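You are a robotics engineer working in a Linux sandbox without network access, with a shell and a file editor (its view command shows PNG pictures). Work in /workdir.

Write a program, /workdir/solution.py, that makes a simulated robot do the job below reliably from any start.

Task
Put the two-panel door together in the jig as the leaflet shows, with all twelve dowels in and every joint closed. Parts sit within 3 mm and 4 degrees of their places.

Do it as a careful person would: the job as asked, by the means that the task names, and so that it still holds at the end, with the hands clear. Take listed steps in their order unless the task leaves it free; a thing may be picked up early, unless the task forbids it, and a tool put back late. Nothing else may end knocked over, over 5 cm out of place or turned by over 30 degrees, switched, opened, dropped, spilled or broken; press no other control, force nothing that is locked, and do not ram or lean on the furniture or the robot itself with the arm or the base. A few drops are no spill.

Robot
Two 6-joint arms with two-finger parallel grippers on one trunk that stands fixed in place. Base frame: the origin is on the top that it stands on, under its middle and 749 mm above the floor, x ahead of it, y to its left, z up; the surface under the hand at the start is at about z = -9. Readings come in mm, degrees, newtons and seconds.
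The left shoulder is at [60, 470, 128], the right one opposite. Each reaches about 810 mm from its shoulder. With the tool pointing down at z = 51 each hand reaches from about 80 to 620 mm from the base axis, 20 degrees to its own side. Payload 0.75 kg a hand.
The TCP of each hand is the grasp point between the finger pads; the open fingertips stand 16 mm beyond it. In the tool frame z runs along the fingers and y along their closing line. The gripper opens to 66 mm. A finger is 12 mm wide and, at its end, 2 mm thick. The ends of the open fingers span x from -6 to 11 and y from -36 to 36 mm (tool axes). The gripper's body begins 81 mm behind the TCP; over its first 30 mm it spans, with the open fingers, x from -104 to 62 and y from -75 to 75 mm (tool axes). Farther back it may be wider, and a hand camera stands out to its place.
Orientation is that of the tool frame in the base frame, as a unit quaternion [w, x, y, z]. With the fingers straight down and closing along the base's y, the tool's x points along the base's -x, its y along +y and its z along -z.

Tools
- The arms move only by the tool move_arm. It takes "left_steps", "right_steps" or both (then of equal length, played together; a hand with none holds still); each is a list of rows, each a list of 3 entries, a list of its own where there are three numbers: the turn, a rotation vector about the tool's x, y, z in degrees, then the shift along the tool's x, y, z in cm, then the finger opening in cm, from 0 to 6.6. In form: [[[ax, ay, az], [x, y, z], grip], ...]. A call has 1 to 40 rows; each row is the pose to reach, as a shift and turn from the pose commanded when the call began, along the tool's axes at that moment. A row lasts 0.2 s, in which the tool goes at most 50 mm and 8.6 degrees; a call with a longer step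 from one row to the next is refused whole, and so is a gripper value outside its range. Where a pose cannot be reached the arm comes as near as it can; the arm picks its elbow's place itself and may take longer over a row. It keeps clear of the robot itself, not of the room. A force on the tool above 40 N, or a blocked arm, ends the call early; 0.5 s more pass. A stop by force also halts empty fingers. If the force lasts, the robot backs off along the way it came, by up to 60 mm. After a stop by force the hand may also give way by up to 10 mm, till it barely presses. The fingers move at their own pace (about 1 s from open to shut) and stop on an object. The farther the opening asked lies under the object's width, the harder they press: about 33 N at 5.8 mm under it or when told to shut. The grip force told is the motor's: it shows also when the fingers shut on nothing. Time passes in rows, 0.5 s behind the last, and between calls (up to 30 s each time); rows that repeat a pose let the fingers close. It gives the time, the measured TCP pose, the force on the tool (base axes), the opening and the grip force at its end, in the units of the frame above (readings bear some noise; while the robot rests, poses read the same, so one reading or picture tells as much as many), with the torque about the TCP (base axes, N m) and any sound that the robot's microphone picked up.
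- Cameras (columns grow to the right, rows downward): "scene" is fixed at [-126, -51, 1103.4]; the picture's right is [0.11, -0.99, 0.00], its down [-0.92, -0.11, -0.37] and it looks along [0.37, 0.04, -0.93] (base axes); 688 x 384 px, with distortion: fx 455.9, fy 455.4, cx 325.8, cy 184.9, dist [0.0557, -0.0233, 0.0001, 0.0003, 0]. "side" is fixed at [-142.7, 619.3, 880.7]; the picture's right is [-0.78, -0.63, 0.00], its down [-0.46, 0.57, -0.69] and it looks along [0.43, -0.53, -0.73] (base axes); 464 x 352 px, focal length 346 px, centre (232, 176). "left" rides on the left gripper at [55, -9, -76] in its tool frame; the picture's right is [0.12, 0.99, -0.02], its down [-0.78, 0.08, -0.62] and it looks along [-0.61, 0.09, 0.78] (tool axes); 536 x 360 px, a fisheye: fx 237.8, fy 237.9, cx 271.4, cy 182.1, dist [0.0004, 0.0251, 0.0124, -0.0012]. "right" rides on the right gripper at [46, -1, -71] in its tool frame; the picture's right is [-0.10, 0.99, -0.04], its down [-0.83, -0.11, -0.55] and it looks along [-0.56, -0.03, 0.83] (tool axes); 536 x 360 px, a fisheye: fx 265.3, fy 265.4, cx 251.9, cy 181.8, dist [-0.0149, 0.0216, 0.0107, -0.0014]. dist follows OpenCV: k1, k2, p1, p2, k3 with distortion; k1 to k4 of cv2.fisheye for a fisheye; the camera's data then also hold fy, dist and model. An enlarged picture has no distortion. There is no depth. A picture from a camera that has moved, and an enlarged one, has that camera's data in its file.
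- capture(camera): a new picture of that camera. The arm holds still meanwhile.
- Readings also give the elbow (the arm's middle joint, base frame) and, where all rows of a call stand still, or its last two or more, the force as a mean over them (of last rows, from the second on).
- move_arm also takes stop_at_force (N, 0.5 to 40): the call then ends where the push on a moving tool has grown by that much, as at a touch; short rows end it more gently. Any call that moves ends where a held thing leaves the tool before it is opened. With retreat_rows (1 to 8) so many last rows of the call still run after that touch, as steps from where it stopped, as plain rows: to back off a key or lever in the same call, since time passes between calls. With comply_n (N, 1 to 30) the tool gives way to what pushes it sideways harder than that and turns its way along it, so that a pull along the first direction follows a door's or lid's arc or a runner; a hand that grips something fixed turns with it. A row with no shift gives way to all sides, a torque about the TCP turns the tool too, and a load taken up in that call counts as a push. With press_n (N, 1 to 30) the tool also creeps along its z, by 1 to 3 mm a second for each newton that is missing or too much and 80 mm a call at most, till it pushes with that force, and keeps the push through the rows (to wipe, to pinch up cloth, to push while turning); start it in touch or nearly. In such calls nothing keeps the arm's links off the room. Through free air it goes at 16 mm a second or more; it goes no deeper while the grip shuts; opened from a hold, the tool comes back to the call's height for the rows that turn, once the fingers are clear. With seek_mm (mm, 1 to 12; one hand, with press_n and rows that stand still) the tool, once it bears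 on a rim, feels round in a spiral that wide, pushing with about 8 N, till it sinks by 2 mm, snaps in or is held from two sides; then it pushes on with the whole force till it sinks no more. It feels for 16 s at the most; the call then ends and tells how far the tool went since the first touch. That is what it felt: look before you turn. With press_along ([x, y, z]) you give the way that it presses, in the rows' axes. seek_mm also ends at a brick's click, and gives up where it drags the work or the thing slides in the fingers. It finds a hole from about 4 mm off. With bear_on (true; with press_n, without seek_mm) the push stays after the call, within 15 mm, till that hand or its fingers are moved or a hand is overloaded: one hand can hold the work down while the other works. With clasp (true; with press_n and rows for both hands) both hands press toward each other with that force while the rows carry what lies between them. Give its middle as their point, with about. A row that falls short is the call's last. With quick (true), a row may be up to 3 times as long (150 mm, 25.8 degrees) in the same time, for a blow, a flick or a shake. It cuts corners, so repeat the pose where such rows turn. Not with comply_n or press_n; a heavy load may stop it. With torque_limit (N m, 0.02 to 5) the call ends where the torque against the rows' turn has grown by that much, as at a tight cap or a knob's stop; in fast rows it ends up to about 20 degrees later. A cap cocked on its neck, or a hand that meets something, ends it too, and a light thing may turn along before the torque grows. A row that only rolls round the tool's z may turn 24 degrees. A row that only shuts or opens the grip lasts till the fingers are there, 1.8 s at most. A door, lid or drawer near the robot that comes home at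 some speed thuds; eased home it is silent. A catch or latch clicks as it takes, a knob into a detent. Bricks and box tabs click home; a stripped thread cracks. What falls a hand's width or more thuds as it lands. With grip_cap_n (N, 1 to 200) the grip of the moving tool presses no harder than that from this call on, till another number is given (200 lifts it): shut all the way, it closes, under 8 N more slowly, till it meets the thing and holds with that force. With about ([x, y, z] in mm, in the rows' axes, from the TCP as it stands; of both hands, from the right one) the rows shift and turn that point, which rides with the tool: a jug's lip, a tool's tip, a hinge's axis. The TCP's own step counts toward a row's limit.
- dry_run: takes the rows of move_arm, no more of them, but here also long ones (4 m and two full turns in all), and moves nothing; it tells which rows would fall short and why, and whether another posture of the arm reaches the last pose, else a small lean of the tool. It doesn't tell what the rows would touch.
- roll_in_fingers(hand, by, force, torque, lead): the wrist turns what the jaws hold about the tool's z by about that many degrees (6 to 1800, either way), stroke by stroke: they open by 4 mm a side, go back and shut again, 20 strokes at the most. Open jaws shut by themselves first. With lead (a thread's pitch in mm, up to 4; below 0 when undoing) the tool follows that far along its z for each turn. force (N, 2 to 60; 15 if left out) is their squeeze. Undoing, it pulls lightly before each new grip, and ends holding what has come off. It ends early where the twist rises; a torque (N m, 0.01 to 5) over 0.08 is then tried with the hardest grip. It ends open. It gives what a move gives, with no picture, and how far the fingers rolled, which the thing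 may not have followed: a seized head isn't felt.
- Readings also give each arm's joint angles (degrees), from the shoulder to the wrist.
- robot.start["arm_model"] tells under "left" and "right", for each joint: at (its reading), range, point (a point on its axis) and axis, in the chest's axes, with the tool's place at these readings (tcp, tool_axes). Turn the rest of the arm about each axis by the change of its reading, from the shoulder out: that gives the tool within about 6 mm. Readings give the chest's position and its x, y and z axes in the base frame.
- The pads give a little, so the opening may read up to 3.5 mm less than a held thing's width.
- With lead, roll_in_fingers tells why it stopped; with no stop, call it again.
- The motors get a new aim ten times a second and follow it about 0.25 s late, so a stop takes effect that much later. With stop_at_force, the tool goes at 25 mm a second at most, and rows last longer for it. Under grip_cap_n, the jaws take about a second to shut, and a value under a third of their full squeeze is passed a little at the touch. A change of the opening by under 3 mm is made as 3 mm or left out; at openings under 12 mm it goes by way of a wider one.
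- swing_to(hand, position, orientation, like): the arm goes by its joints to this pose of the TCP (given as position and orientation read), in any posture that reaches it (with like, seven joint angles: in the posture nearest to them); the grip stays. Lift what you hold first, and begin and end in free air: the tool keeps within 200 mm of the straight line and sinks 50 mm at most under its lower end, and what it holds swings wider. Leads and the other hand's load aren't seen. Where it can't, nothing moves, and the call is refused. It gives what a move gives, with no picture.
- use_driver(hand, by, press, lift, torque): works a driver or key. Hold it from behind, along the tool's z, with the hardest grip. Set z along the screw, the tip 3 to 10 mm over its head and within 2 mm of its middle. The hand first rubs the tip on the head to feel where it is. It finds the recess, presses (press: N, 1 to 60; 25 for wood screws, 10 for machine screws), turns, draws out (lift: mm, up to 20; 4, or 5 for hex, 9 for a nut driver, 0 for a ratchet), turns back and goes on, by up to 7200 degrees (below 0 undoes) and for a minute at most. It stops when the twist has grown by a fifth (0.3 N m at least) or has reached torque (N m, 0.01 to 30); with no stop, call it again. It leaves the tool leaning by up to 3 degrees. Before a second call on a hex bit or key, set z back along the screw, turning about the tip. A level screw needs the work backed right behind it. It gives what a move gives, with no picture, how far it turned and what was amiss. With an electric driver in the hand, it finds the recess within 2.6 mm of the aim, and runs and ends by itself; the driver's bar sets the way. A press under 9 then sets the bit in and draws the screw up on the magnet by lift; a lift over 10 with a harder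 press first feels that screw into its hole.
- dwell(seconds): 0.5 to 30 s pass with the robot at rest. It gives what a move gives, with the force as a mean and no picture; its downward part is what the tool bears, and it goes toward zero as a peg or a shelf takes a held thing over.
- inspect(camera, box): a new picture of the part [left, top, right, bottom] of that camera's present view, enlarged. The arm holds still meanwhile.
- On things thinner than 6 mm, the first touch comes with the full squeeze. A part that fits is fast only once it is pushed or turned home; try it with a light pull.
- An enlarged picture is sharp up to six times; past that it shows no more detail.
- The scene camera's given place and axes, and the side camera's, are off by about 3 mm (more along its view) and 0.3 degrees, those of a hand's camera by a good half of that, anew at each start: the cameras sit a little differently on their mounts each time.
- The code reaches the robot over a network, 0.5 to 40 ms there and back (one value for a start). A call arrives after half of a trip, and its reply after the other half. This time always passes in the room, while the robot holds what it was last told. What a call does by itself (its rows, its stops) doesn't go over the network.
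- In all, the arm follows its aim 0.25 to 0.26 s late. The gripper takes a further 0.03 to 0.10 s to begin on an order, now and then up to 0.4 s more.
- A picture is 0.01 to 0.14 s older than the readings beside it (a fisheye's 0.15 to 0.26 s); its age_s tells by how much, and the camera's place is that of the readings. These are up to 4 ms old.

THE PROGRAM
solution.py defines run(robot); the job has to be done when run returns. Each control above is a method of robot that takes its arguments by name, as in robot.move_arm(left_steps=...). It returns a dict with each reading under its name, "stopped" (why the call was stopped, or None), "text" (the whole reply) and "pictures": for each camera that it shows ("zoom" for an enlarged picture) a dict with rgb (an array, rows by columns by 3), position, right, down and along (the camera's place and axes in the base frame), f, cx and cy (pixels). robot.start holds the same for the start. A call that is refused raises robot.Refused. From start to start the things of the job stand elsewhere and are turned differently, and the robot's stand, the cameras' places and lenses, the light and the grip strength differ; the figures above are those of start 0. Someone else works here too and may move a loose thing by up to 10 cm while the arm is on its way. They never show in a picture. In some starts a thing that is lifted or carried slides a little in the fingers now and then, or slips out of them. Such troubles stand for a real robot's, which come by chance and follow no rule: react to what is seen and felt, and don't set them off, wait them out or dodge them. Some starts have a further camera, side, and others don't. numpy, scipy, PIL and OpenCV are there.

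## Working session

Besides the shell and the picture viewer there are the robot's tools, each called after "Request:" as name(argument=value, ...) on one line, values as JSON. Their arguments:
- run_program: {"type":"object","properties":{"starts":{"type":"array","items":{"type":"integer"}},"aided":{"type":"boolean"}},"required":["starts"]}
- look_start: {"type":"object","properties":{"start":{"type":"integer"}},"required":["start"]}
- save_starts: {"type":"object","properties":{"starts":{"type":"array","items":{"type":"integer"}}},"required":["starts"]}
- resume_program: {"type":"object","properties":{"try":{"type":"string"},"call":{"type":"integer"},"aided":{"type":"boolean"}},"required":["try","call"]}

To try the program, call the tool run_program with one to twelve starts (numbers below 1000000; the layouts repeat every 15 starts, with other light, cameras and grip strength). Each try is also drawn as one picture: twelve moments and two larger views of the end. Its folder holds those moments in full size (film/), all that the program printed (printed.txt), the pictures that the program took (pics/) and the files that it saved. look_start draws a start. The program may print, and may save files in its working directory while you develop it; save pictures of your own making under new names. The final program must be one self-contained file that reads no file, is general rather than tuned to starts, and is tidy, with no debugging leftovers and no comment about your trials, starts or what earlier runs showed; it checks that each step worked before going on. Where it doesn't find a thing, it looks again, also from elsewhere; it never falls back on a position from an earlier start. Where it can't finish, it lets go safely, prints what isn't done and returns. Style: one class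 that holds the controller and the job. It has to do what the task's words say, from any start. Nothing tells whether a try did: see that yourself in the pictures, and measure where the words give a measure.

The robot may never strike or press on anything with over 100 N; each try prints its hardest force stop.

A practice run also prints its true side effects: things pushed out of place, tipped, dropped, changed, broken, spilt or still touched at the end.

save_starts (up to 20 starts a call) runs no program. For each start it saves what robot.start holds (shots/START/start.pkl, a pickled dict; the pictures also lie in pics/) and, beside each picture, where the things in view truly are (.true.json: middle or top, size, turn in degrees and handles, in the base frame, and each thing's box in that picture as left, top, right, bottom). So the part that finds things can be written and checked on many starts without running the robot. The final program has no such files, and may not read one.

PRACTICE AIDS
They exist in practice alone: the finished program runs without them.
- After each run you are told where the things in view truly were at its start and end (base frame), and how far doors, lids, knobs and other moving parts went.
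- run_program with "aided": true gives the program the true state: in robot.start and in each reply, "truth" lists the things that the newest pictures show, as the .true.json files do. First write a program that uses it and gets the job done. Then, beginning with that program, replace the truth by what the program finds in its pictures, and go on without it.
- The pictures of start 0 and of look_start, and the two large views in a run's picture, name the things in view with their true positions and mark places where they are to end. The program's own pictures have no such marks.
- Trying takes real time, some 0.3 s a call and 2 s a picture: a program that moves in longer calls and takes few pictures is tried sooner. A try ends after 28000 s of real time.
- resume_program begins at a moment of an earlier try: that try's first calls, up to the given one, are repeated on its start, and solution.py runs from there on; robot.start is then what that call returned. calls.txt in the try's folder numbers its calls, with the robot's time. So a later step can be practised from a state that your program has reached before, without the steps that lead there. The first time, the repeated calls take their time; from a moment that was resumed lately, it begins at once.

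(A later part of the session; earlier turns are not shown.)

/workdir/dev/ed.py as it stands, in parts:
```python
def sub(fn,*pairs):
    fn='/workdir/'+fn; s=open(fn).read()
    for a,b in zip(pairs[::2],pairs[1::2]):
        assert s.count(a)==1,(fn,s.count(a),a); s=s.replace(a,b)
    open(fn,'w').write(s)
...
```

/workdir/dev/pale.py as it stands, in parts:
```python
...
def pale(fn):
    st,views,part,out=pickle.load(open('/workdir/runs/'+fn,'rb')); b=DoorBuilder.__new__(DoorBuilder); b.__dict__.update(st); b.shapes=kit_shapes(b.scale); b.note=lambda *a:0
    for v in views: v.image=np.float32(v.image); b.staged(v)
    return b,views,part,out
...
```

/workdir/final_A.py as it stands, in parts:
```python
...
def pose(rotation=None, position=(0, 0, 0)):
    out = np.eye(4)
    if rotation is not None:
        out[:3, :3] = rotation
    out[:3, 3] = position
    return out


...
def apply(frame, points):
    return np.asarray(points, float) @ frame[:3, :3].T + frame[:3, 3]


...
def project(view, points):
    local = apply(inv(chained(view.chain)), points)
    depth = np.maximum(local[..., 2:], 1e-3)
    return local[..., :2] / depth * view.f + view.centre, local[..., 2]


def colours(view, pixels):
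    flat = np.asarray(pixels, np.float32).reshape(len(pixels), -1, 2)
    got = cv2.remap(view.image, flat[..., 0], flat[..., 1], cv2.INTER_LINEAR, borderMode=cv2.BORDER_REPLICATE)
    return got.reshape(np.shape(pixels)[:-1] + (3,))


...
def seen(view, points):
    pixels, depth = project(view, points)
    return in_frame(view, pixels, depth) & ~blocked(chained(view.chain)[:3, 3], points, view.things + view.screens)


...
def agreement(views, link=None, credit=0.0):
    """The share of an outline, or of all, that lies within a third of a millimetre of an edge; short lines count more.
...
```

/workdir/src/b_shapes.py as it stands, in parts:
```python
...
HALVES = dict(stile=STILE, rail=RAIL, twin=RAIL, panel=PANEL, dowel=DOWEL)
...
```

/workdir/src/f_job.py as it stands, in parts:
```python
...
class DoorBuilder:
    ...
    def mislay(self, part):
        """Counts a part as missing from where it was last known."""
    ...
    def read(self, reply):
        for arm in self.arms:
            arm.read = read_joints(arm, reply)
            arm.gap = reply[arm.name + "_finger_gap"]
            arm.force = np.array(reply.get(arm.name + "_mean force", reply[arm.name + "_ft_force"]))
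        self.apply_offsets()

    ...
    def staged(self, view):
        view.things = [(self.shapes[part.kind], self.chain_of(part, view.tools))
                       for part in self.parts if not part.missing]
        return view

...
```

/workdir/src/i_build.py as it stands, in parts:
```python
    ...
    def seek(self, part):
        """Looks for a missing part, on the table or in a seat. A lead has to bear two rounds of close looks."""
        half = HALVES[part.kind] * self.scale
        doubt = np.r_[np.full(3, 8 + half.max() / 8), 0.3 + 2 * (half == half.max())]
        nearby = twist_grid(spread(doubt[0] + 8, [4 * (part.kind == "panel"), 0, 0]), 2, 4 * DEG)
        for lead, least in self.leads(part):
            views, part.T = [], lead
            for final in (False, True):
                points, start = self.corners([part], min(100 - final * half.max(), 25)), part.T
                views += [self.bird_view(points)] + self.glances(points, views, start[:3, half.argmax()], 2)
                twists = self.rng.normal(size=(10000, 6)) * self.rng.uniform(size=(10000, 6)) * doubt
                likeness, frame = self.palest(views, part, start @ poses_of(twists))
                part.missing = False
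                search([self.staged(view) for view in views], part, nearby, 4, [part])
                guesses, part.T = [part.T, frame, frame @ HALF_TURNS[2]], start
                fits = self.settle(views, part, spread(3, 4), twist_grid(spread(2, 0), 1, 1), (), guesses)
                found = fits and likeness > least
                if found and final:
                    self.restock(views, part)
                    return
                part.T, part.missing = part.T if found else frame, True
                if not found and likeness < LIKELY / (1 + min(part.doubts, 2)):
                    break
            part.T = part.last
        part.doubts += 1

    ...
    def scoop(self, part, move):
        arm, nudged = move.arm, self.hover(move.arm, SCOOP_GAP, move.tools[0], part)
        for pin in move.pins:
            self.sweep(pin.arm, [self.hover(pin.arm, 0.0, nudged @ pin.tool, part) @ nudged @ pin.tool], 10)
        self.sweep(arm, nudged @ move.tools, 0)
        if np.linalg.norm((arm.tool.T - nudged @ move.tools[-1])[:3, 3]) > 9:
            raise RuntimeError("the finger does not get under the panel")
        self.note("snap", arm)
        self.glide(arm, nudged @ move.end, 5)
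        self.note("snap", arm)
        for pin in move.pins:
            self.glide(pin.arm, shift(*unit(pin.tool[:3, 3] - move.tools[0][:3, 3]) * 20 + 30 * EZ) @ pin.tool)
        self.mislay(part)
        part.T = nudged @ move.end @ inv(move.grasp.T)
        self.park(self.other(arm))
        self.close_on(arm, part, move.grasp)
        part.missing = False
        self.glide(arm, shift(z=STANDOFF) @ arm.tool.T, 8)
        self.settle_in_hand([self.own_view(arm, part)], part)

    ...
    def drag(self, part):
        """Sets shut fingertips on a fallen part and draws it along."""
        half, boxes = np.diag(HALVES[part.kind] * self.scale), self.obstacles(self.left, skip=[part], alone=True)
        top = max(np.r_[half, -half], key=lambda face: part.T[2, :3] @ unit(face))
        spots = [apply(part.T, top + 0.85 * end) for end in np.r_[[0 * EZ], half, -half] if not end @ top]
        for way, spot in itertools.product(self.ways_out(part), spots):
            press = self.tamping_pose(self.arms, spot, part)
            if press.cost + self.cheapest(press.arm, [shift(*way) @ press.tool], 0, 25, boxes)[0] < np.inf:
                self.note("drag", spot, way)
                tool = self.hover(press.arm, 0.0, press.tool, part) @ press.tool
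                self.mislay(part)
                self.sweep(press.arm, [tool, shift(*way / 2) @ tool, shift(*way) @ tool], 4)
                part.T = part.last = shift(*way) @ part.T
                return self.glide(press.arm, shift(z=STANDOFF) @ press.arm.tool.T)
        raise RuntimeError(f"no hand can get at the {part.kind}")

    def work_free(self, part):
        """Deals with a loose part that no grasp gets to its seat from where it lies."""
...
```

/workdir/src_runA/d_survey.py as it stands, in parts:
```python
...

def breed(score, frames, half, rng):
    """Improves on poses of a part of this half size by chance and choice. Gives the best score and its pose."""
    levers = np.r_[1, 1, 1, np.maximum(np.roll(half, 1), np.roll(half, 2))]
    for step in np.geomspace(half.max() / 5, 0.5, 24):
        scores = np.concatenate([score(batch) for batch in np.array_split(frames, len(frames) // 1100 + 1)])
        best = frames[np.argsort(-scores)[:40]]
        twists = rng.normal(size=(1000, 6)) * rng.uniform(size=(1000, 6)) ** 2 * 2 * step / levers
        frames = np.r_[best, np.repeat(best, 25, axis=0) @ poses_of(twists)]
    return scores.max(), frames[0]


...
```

View /tmp/m.jpg

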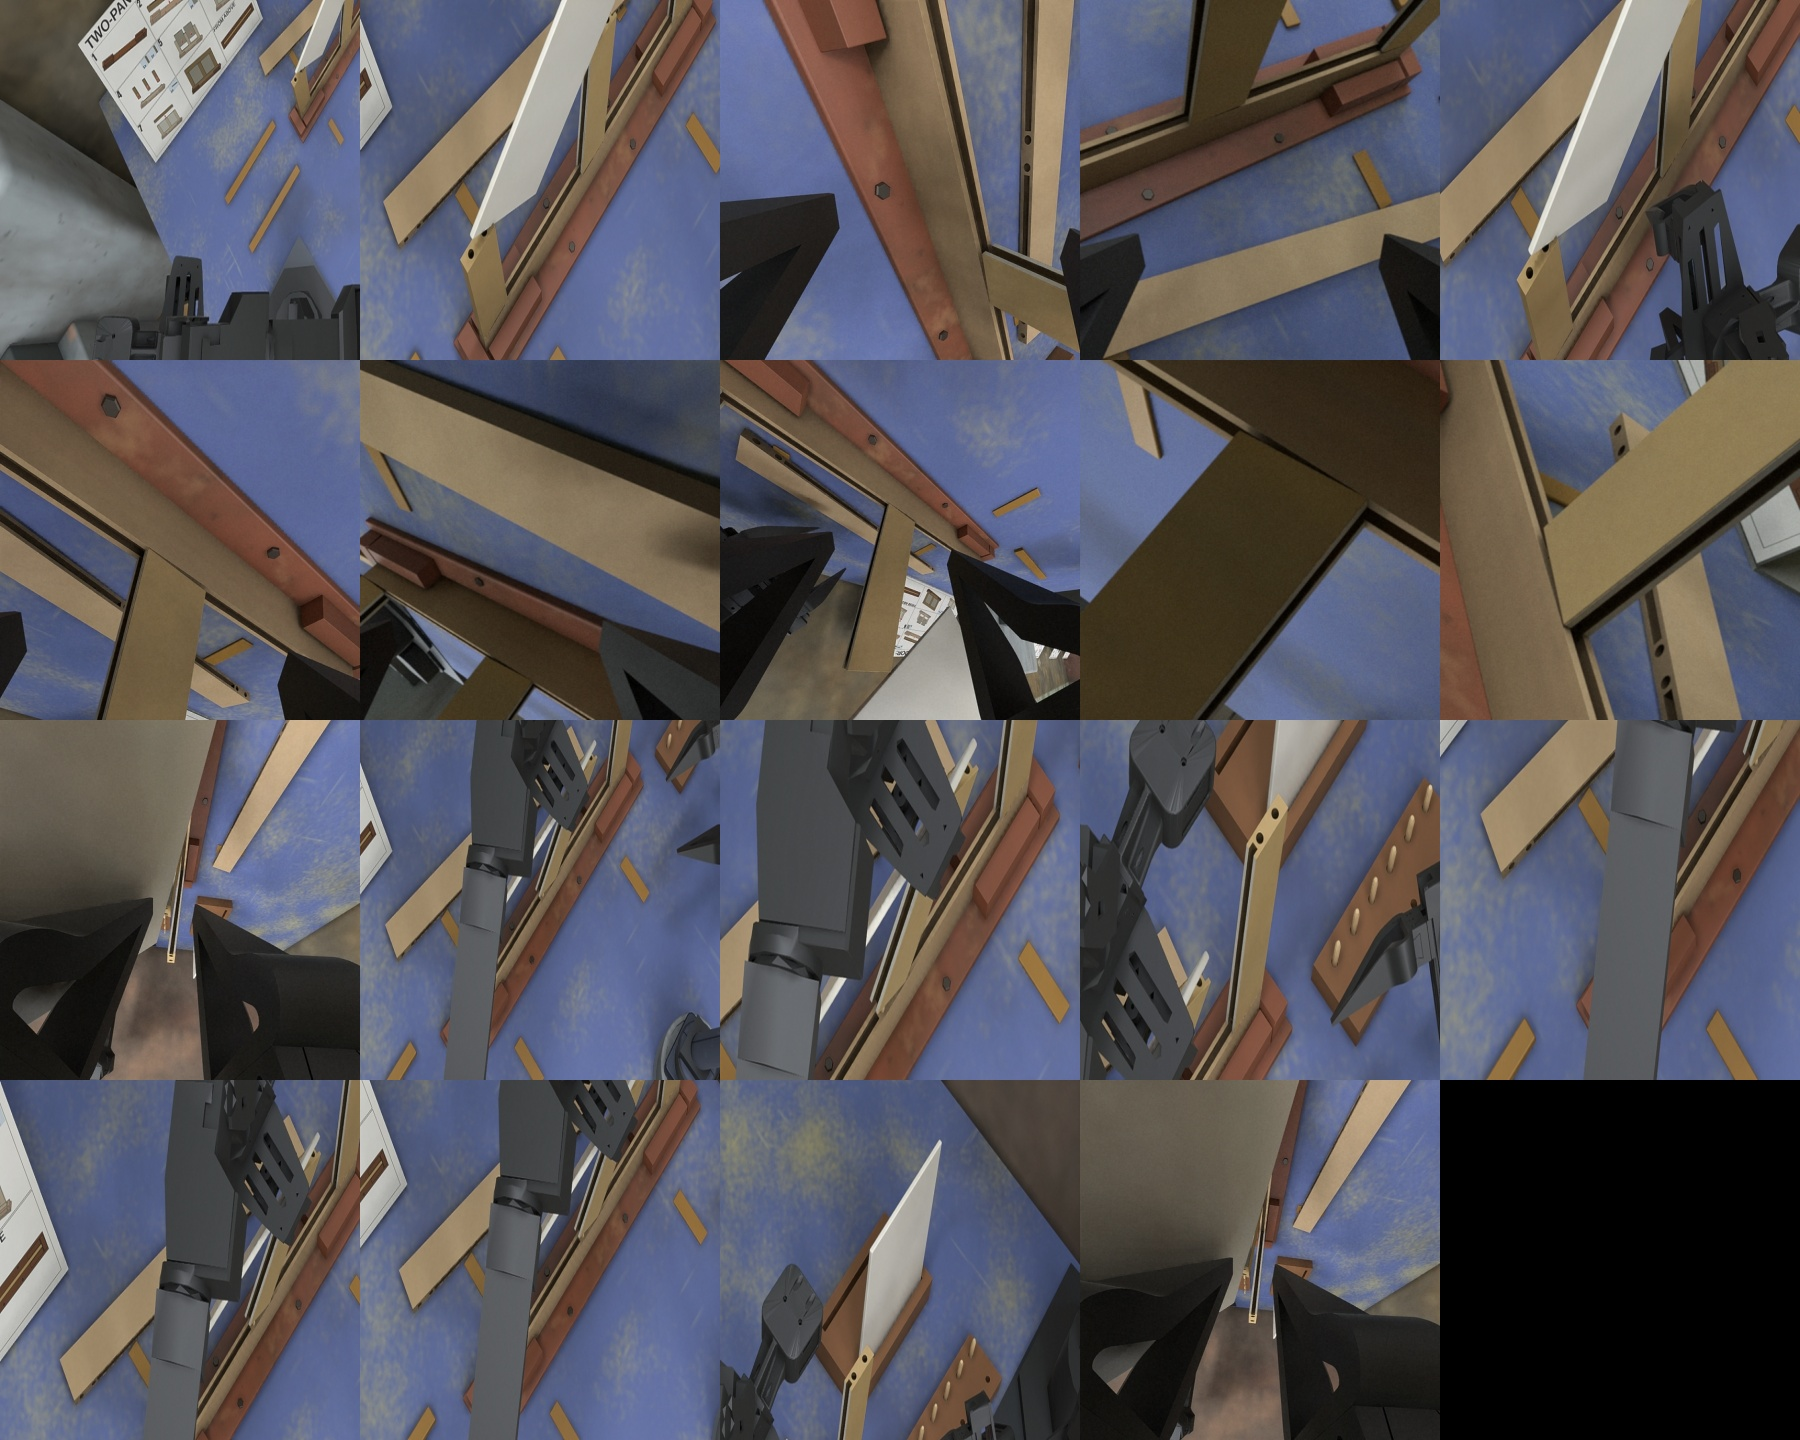

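```bash
cd /workdir && sed -n 1,84p src/d_survey.py; sed -n 325,420p src/f_job.py
```

```text
# ---------------------------------------------------------------- finding things on the table

def find_slabs(view, height, size, region, yaws, count, pale):
    """Rectangles that are warmer in colour than the table, as (score, x, y, yaw) of their long side.

    region is (x from, x to, y from, y to); pale weighs lightness in, for bare wood.
    """
    cell = 2.0
    middle = np.array([region[0] + region[1], region[2] + region[3]]) / 2
    half = int((np.hypot(region[1] - region[0], region[3] - region[2]) / 2 + size[0] / 2 + 20) / cell)
    grid = np.stack(np.meshgrid(*[np.arange(-half, half + 1) * cell] * 2), axis=-1) + middle
    pixels = project(view, np.dstack([grid, np.full(grid.shape[:2], height)]))[0]
    red, green, blue = np.log(colours(view, pixels) + 12).transpose(2, 0, 1)
    warmth = (red - blue) * (1 - pale / 2) + pale * green
    found = []
    for yaw in yaws:
        upright = cv2.getRotationMatrix2D((half, half), yaw / DEG, 1)
        turned = cv2.warpAffine(warmth, upright, warmth.shape, borderMode=cv2.BORDER_REPLICATE)
        for factor in (0.97, 1.0, 1.03):
            long, wide = (int(round(side * factor / 2 / cell)) for side in size)
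            strip, cap = cv2.blur(turned, (long | 1, 3)), cv2.blur(turned, (3, 2 * wide - 3))
            sides = [np.roll(strip, (-s * (wide - 2), e * (long // 2)), (0, 1))
                     - np.roll(strip, (-s * (wide + 2), e * (long // 2)), (0, 1)) for s in (-1, 1) for e in (-1, 1)]
            sides += [np.roll(cap, -s * (long - 3), 1) - np.roll(cap, -s * (long + 3), 1) for s in (-1, 1)]
            score = np.sqrt(np.clip(sides, 0, 1)).mean(axis=0) ** 2
            peaks = np.argwhere((score == cv2.dilate(score, np.ones((15, 15)))) & (score > 0.1))
            places = (peaks[:, ::-1] - half) * cell @ rz(yaw)[:2, :2].T + middle
            found += [(score[tuple(peak)], x, y, yaw) for peak, (x, y) in zip(peaks, places)
                      if region[0] <= x <= region[1] and region[2] <= y <= region[3]]
    kept = []
    for slab in sorted(found, reverse=True):
        apart = [np.abs(rz(-other[3])[:2, :2] @ (np.array(slab[1:3]) - other[1:3])) / size for other in kept]
        if len(kept) < count and all(gap.max() > 0.85 for gap in apart):
            kept.append(slab)
    return kept


def find_leaflet(view, height):
    """The middle of the white sheet's foot edge, the way in which it leans back, and its width; or None."""
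    grid = np.stack(np.meshgrid(np.arange(400, 800, 3.0), np.arange(-150, 650, 3.0)), axis=-1)
    pixels, depth = project(view, np.dstack([grid, np.full(grid.shape[:2], height)]))
    pale = colours(view, pixels).min(axis=2) * in_frame(view, pixels, depth, 0)
    mask = cv2.morphologyEx(np.uint8(pale > 0.8 * np.percentile(pale, 96)), cv2.MORPH_OPEN, np.ones((3, 3)))
    outlines = cv2.findContours(mask, cv2.RETR_EXTERNAL, cv2.CHAIN_APPROX_SIMPLE)[0]
    if not outlines:
        return None
    hull = cv2.approxPolyDP(cv2.convexHull(max(outlines, key=cv2.contourArea)), 2, True)[:, 0]
    corners = grid[hull[:, 1], hull[:, 0]]
    start, end = max(zip(corners, np.roll(corners, 1, axis=0)), key=lambda side: side[1][1] - side[0][1])
    yaw = np.arctan2(start[0] - end[0], end[1] - start[1])
    return np.r_[(start + end) / 2, height], yaw, np.linalg.norm(end - start)


def footprint(view, corners):
    """The pixels that a convex solid covers."""
    mask = np.zeros(view.image.shape[:2], np.uint8)
    pixels, depth = project(view, np.linspace(corners[:, None], corners[None], 40).reshape(-1, 3))
    if depth.max() > 5:
        cv2.fillConvexPoly(mask, cv2.convexHull(pixels[depth > 5].astype(np.int32)), 1)
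    return mask > 0


def paleness(view, table, leaflet):
    """For each pixel: below 0 on the bare table, about 0 on known bodies and off the table, up to 1 on bare wood."""
    red, green, blue = np.log(view.image + 12).transpose(2, 0, 1)
    pale, warm, on_table = green + (red - blue) / 2, red - blue, footprint(view, table) & ~footprint(view, leaflet)
    masks = [np.any([footprint(view, apply(chained(chain), body.corners + 2 * np.sign(body.corners - body.middle)))
                     for body in shape.solids], axis=0) for shape, chain in view.known]
    bare = on_table & ~np.any(masks, axis=0)
    if not bare.any():
        return np.zeros_like(pale)
    expected = np.full_like(pale, np.percentile(pale[bare], 40) + 0.3)
    on_bare = np.maximum((pale - expected) / 0.45, np.minimum(2 * (warm - np.percentile(warm[bare], 40)) - 0.8, 0.1))
    for mask in filter(np.any, masks):
        expected[mask] = np.maximum(expected[mask], np.percentile(pale[mask], 70) + 0.1)
    return np.where(bare, on_bare.clip(-0.6, 1), ((pale - expected) / 0.3).clip(0, 1) * on_table)


def strewn(view, half, table, rng):
    """Poses at which a box of this half size may lie or lean, strewn all over a view."""
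    frame, count = chained(view.chain), int(5e6 / half.max())
    yaws = rng.uniform(0, np.pi, (count, 1)) * [0, 0, 0, 0, 0, 1]
    tilts = rng.normal(0, 0.7, (count, 6)) * (rng.uniform(size=(count, 6)) < 0.2) * [0, 0, 0, 1, 1, 0]
    frames = poses_of(yaws) @ poses_of(tilts) @ pose(rx(np.pi / 2))
    def visit(self, arm, points, bearing, rise, ranges, extra=(), least=150):
        """Looks at points with a free hand from about this bearing and height angle (degrees)."""
        ways = [(rz((bearing + a) * DEG) @ ry(-np.clip(rise + b, -5, 85) * DEG) @ EX, (a / 40) ** 2 + (b / 25) ** 2)
                for a in range(-45, 46, 15) for b in (-12, 0, 12, 24)]
        q = self.viewpoint(arm, points, ways, ranges, extra)
        if q is None:
            return []
        self.travel(arm, q)
        return [self.look(arm, points, least)]

    def corners(self, parts, grow=0.0):
        points = np.concatenate([apply(self.where(part), self.shapes[part.kind].solids[0].corners) for part in parts])
        return points + unit(points - points.mean(axis=0)) * grow

    # ------------------------------------------------------------ taking stock

    def area(self, x_from, x_to, y_from, y_to, height=0.0):
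        return np.array(list(itertools.product((x_from, x_to), (y_from, y_to), (self.table, self.table + height))))

    def resize(self, scale, views):
        self.scale, self.shapes = scale, kit_shapes(scale)
        for view in views:
            self.staged(view)

    def find_kit(self):
        """Finds jig, parts and leaflet in pictures of the scene camera."""
        wide = self.overview(self.area(110, 640, -500, 560))
        searches = [("jig", 6, (425, 66), (220, 400, -110, 110), np.arange(76, 105, 1.5), 1, 0),
                    ("stock", 15, (180, 64), (130, 400, -480, -220), np.arange(75, 106, 3), 1, 0),
                    ("plank", 14, (384, 40), (80, 520, -170, 170), np.arange(60, 121, 1.5), 2, 1),
                    ("slat", 19, (173, 40), (180, 450, 150, 560), np.arange(-36, 37, 3), 3, 1)]
        self.parts = []
        for kind, height, size, region, yaws, count, pale in searches:
            slabs = find_slabs(wide, self.table + height, size, region, yaws * DEG, count, pale)
            if len(slabs) < count:
                raise RuntimeError("not all of the kit can be seen")
            for _, x, y, yaw in slabs:
                lying = rz(yaw + (kind == "slat") * np.pi / 2) @ rx(np.pi / 2)
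                level = self.table + (height - 5.5) * pale
                self.add(kind, pose(lying if pale else rz(yaw), (x, y, level)))
        self.jig, self.tray = self.parts[:2]
        views = [self.overview(self.corners(self.loose(*kinds), 20)) for kinds in (("jig", "plank"), ("slat",))]
        views.append(self.overview(self.area(self.tray.T[0, 3] - 50, 540, *self.tray.T[1, 3] + [-120, 120], 190)))
        trials, guesses = [], [part.T for part in self.parts]
        for scale in np.arange(0.9, 1.07, 0.01):
            self.resize(scale, views)
            for part, guess in zip(self.parts, guesses):
                part.T = guess
                search(views, part, twist_grid(resting_spread(guess, 8, 0, 0, 2), 2.0, 1 * DEG), 2)
            result = fit(views, [(part, resting_spread(part.T, 3, 0, 0, 1)) for part in self.parts], (3, 2))
            trials.append((support(result.traces)[0], scale, [part.T for part in self.parts]))
        _, scale, frames = max(trials, key=lambda trial: trial[0])
        for part, frame in zip(self.parts, frames):
            part.T = frame
        self.resize(scale, views)
        self.find_panels(views[2])
        leaflet = find_leaflet(wide, self.table)
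        if leaflet is None:
            raise RuntimeError("the leaflet cannot be seen")
        foot, yaw, width = leaflet
        self.leaflet = (plain_shape((100, max(width, 450) / 2 + 15, 170)),
                        pose(rz(yaw) @ ry(18 * DEG), foot) @ shift(85, 0, 150))
        self.furnish(np.arctan2(-self.jig.T[0, 0], self.jig.T[1, 0]), [self.leaflet])
        return views

    def find_panels(self, view):
        axes = self.jig.T[:3, :3]
        guess = pose(axes, (self.tray.T[0, 3] + 165, self.tray.T[1, 3], self.table + 100 * self.scale))
        rack = self.add("rack", guess @ shift(z=-100 * self.scale))
        best = (-1.0, None, None)
        for spacing, lean in itertools.product(range(56, 73, 4), (-2 * DEG, 2 * DEG)):
            pair = [node(pose(rx(lean), (0, side * spacing / 2, 100 * self.scale))) for side in (-1, 1)]
            view.things = [(self.shapes["panel"], [rack, link]) for link in pair]
            rack.T = guess @ shift(z=-100 * self.scale)
            search([view], rack, twist_grid(spread([60, 75, 0], 0), 3.0, 1), 3)
            search([view], rack, twist_grid(spread([8, 8, 0], 0), 1.0, 1), 2)
            result = fit([view], [(link, spread([2, 3, 1], [2, 0.2, 0.5])) for link in pair], (4, 3, 2))
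            best = max(best, (support(result.traces)[0], rack.T, pair), key=lambda trial: trial[0])
        rack.T = best[1]
        for link in best[2]:
            self.add("panel", rack.T @ link.T)
        self.staged(view)

    def take_stock(self, camera):
        """Finds the kit with a fixed camera, then looks at it with both hands to learn their readings' errors."""
        self.overhead = lens_of(self.robot.start, camera)
        self.scene, self.parts = node(camera_pose(self.overhead)), []
        self.furnish(0.0, [(plain_shape((150, 170, 100)), shift(430, -370, 95))])
        for arm in self.arms:
            forget_errors(arm)
        self.apply_offsets()
        for arm in self.arms:
            raised = joints_for(arm, shift(z=40) @ arm.tool.T, 0.3)
            self.anchor(arm, arm.q if raised is None else raised)
        for arm in self.arms:
            self.park(arm)
```

```bash
cd /workdir && ls cases | head; ls runs/*/pale_*.pkl | wc -l; grep -h -B3 FOUND runs/06[0-9]*/log.txt | cut -c1-170 | head -40; cat dev/pale.py | head -30; grep -n "def skin" -A14 src/b_shapes.py
```

```text
041_100_0048_take.pkl
041_100_0058_hand_over.pkl
041_100_0072_put.pkl
041_100_0082_put.pkl
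041_100_0095_standing.pkl
041_100_0099_take.pkl
041_100_0112_put.pkl
041_100_0135_standing.pkl
041_100_0137_take.pkl
041_100_0153_put.pkl
923
#285 seek 0.94 [0.92 0.92 0.92] d [0.4 0.1 3.3 0 179.7 0.3] 
#290 pale 6 None 0.61 [387 -54 6 91 -1 93.] 
#290 seek 0.90 [0.91 0.91 0.91] d [0.1 0 0.1 0 -180 -1.8] grooves [-0.17 0.2] 
FOUND stile [386 -54 6 -90 0 90.] None 
--
#300 seek 0.95 [0.93 0.93 0.93] d [-0.6 0.8 2.3 -0.1 -0.8 -0.2] A[0 0 0.] 
#307 pale 6 None 0.56 [109 116 0 -8 0 90.] 
#307 seek 0.88 [0.88 0.88 0.88] d [-0.5 0.8 0.2 0 -0.1 0.5] 
FOUND panel [108 115 1 -9 0 90.] None ck307 
--
#352 seek 0.90 [0.9 0.9 0.9] d [0.6 1.3 -1.5 -0.2 0.7 -0.8] 
#357 pale 6 None 0.75 [108 114 0 171 0 90.] 
#357 seek 0.91 [0.91 0.91 0.9] d [0 0 0.2 0 -0.1 0.] 
FOUND panel [108 114 1 171 0 90.] None ck357 
--
#406 seek 0.90 [0.91 0.91 0.91] d [-1.6 2.4 3 -0.1 -0.6 0.4] 
#411 pale 6 None 0.42 [109 116 0 -8 -1 90.] 
#411 seek 0.90 [0.9 0.9 0.9] d [-0.1 -0.2 0 0.1 0 -0.1] 
FOUND panel [108 114 2 -8 0 90.] None ck411 15/24[0.4 1.6 0.9] t: 1120.5
--
#292 seek 0.94 [0.92 0.92 0.92] d [0.4 0.1 3.3 0 179.8 0.1] 
#297 pale 6 None 0.61 [387 -51 5 91 0 85.] 
#297 seek 0.80 [0.86 0.86 0.86] d [-0.1 0 0 0.7 0 -0.] grooves [0.2 -0.17] 
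FOUND stile [386 -54 6 -90 0 90.] None 
--
#305 seek 0.99 [0.95] d [0.4 1.6 -1.3 0.2 0.4 -0.6] A[1 0 -10.] 
#312 pale 6 None 0.76 [108 114 -1 172 0 90.] 
#312 seek 0.96 [0.94] d [0 -0.1 -0.2 -0.1 0 -0.] 
FOUND panel [108 114 1 171 0 90.] None ck312 
--
#369 seek 0.96 [0.94] d [0.7 1.4 -1.3 0 -0.4 -0.6] 
#375 pale 6 None 0.58 [109 113 0 170 0 90.] 
#375 seek 0.93 [0.91 0.92 0.92] d [0 0.3 -0.2 0.1 0 0.3] 
FOUND panel [109 114 1 171 0 90.] None ck375 Traceback (most recent call last):
--
#284 seek 0.96 [0.93 0.93 0.93] d [0.6 0.3 3.3 0 179.7 0.1] 
#289 pale 6 None 0.62 [387 -52 4 91 0 86.] 
#289 seek 0.82 [0.86 0.86 0.86] d [0 -0.1 0 0.7 0 0.] grooves [0.2 -0.17] 
FOUND stile [386 -54 7 -90 0 90.] None A[1 5 -2.] 
--
exec(open('/workdir/dev/lib.py').read()); exec(open('/workdir/dev/raw.py').read())
def boxdraw(im,view,frame,half):
    c=project(view,apply(frame,block(-half,half).corners))[0]
    for i,j in itertools.combinations(range(8),2):
        if bin(i^j).count('1')==1: cv2.line(im,tuple(c[i].astype(int)),tuple(c[j].astype(int)),(0,0,255),1)
    return im
def pale(fn):
    st,views,part,out=pickle.load(open('/workdir/runs/'+fn,'rb')); b=DoorBuilder.__new__(DoorBuilder); b.__dict__.update(st); b.shapes=kit_shapes(b.scale); b.note=lambda *a:0
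    for v in views: v.image=np.float32(v.image); b.staged(v)
    return b,views,part,out
def sheet(t,S=400,N=4):
    t=[cv2.resize(i,(S,S),interpolation=cv2.INTER_AREA) for i in t]; t+=[0*t[0]]*(-len(t)%N); cv2.imwrite('/tmp/m.jpg',np.vstack([np.hstack(t[i:i+N]) for i in range(0,len(t),N)]))
def grey(v): return np.dstack([np.uint8(v.pale*150+100)]*3)
```

```bash
cd /workdir && grep -n "skin" -A12 src/b_shapes.py src/e_*.py | grep -A12 "def skin"; cat > /tmp/c3.py <<'E'
exec(open('/workdir/dev/pale.py').read())
import re
def even(b,views,part):
    half=HALVES[part.kind]*b.scale
    grid=np.array(list(itertools.product(np.linspace(-.8,.8,9),(-1,1),np.linspace(-.8,.8,9))))
    pts=apply(part.T,grid*half); hits=[]; per=[]
    for v in views:
        b.staged(v)
        s=seen(v,pts)
        if s.sum()<3: continue
        c=np.log(colours(v,project(v,pts[s])[0])+12)
        h=np.abs(c-np.median(c,axis=0)).max(axis=1)<0.2
        hits+=list(h); per.append('%d/%d'%(h.sum(),len(h)))
    return np.mean(hits) if hits else -1,per
out=[]
for lg in sorted(glob.glob('/workdir/runs/0[56]*/log.txt')):
    t=open(lg).read()
    for m in re.finditer(r'#(\d+) seek ([\d.]+)[^\n]*\nFOUND (\w+) \[([^\]]*)\] (\w+)',t):
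        n,kind=m.group(1),m.group(3)
        if kind=='dowel': continue
        fn=lg.split('/')[-2]+'/pale_%s.pkl'%n
        if not os.path.exists('/workdir/runs/'+fn): continue
        try: b,views,part,o=pale(fn)
        except Exception as e: continue
        e=[float(x) for x in m.group(4).split()]
        part.T=pose(Rotation.from_euler('ZYX',e[3:],degrees=True).as_matrix(),e[:3]); part.missing=False
        r=even(b,views,part); out.append((r[0],fn,kind,m.group(2),m.group(5),r[1]))
out.sort()
for o in out[:22]: print('%.2f'%o[0],*o[1:5],*o[5])
print(len(out)); print(sorted(float(o[3]) for o in out)[:20])
E
python3 /tmp/c3.py; grep -n "def eul" -A2 dev/tail_common.py
```

```text
src/e_arm.py:102:def skin(body, pitch):
src/e_arm.py-103-    """Points all over a solid with eight corners."""
src/e_arm.py-104-    cube = body.corners.reshape(2, 2, 2, 3)
src/e_arm.py-105-    counts = [int(np.linalg.norm(np.diff(cube, axis=axis), axis=-1).max() / pitch) + 2 for axis in range(3)]
src/e_arm.py-106-    grid = np.array(list(itertools.product(*[np.linspace(0, 1, count) for count in counts])))
src/e_arm.py-107-    grid = grid[((grid == 0) | (grid == 1)).any(axis=1)]
src/e_arm.py-108-    shares = np.stack([1 - grid, grid], axis=2)
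src/e_arm.py-109-    return np.einsum("ni,nj,nk,ijkc->nc", shares[:, 0], shares[:, 1], shares[:, 2], cube)
src/e_arm.py-110-
src/e_arm.py-111-
src/e_arm.py-112-@functools.lru_cache(maxsize=None)
src/e_arm.py-113-def hand_shape(gap, camera):
src/e_arm.py-114-    """The fingers and the gripper's body, with points on them and the room that each point needs."""
0.81 065_start172/pale_996.pkl rail 0.67 None 81/81 76/78 42/81 80/81 67/73 41/81
0.91 054_start162/pale_100.pkl panel 0.65 None 67/67 62/67 36/39 62/66 58/69 59/69
0.93 054_start162/pale_86.pkl panel 0.92 None 72/72 70/72 72/72 69/69 46/72 69/72
0.95 065_start171/pale_894.pkl stile 0.76 None 81/81 81/81 76/81 55/59 41/46 39/45
0.95 065_start172/pale_654.pkl rail 0.94 None 81/81 74/81 72/81 58/65 81/81 81/81
0.95 065_start171/pale_1030.pkl stile 0.85 None 79/79 78/78 72/81 58/65 58/59 47/49
0.96 065_start171/pale_947.pkl twin 0.94 None 81/81 71/78 68/72 64/71 81/81 81/81
0.96 065_start171/pale_981.pkl stile 0.76 None 81/81 81/81 68/69 72/74 46/52 41/47
0.97 065_start171/pale_689.pkl stile 0.78 None 81/81 78/79 77/81 63/65 40/41 48/54
0.97 065_start173/pale_902.pkl panel 0.89 None 81/81 71/74 76/81 22/27 81/81 77/77
0.97 065_start174/pale_484.pkl twin 0.90 None 81/81 76/81 76/81 76/81 81/81 81/81
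0.97 065_start170/pale_967.pkl panel 0.96 None 72/72 72/72 59/72 72/72 72/72 65/65
0.97 065_start173/pale_728.pkl rail 0.93 None 81/81 73/76 76/81 32/33 79/81 79/81
0.97 065_start171/pale_772.pkl stile 0.89 None 81/81 76/76 66/66 68/70 44/49 50/54
0.97 065_start171/pale_825.pkl twin 0.96 None 81/81 75/81 72/72 66/72 81/81 81/81
0.97 065_start171/pale_738.pkl twin 0.69 None 81/81 78/78 76/81 67/67 81/81 74/81
0.98 065_start170/pale_982.pkl panel 0.93 None 81/81 81/81 81/81 81/81 72/81 78/81
0.98 065_start173/pale_949.pkl panel 0.93 None 81/81 76/81 77/81 12/13 81/81 81/81
0.98 065_start171/pale_860.pkl twin 0.90 None 81/81 81/81 69/72 81/81 70/70 73/81
0.98 065_start171/pale_640.pkl stile 0.74 None 81/81 81/81 81/81 56/56 42/46 43/48
0.98 065_start171/pale_1150.pkl twin 0.73 None 81/81 81/81 66/72 45/45 79/79 77/81
0.98 065_start171/pale_605.pkl twin 0.91 None 81/81 81/81 80/81 55/55 81/81 72/81
60
[0.65, 0.67, 0.69, 0.73, 0.74, 0.76, 0.76, 0.78, 0.79, 0.8, 0.82, 0.82, 0.85, 0.88, 0.89, 0.89, 0.89, 0.9, 0.9, 0.9]
15:def eul(T): return np.r_[T[:3,3],Rotation.from_matrix(T[:3,:3]).as_euler('ZYX',degrees=True)]
16-def tw(t): return t/spread(1,1)
17-class Proxy:
```

```bash
cd /workdir && python3 - <<'E'
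s=open('/tmp/c3.py').read().split('out=[]')[0]
exec(s)
k=0
for fn in sorted(glob.glob('runs/065_start17[03]/pale_*.pkl'))[::2]:
    b,views,part,o=pale(fn[5:])
    if part.kind!='panel': continue
    for seat in b.steps[10:12]:
        if seat.part: continue
        part.T=b.door.T@seat.T; part.missing=False
        r=even(b,views,part)
        if r[0]>=0 and k<24: k+=1; print(fn[5:],seat.number,'%.2f'%r[0],'agree %.2f'%agreement(views,part),*r[1])
E
```

```text
065_start170/pale_970.pkl 10 0.39 agree 0.58 21/54
065_start170/pale_970.pkl 11 0.40 agree 0.58 32/81
065_start170/pale_982.pkl 11 0.12 agree 0.00 2/16
065_start173/pale_936.pkl 11 0.46 agree 0.51 26/56
```

```bash
cd /workdir && python3 - <<'E'
import sys; sys.path.insert(0,'dev')
from ed import *
sub('src/d_survey.py','''def breed(score''','''def evenness(views, frame, half):
    """How much of a box's broad faces shows in one colour. Where there is no such box, other things show through."""
    stations = np.linspace(-0.8, 0.8, 9)
    points, alike = apply(frame, np.array(list(itertools.product(stations, (-1, 1), stations))) * half), [True]
    for view in views:
        shown = seen(view, points)
        if shown.any():
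            tones = np.log(colours(view, project(view, points[shown])[0]) + 12)
            alike += list(np.abs(tones - np.median(tones, axis=0)).max(axis=1) < 0.2)
    return np.mean(alike)


def breed(score''')
sub('src/i_build.py','''                found = fits and likeness > least
''','''                found = fits and likeness > least and (part.kind == "dowel" or evenness(views, part.T, half) > 0.65)
''','''        raise RuntimeError(f"no hand can get at the {part.kind}")

    def work_free''','''        self.mislay(part)
        raise RuntimeError(f"no hand can get at the {part.kind}")

    def work_free''')
E
dev/final.sh; dev/build.sh job
```

```text
unused in obstacles {'group'}
never read set() undefined set()
attrs never read set()
long [] classes 1
blank runs [] over120 0
2633 solution.py
b9c28f741c05de636bef0028225a2bec  solution.py
smoke ok inspect
```

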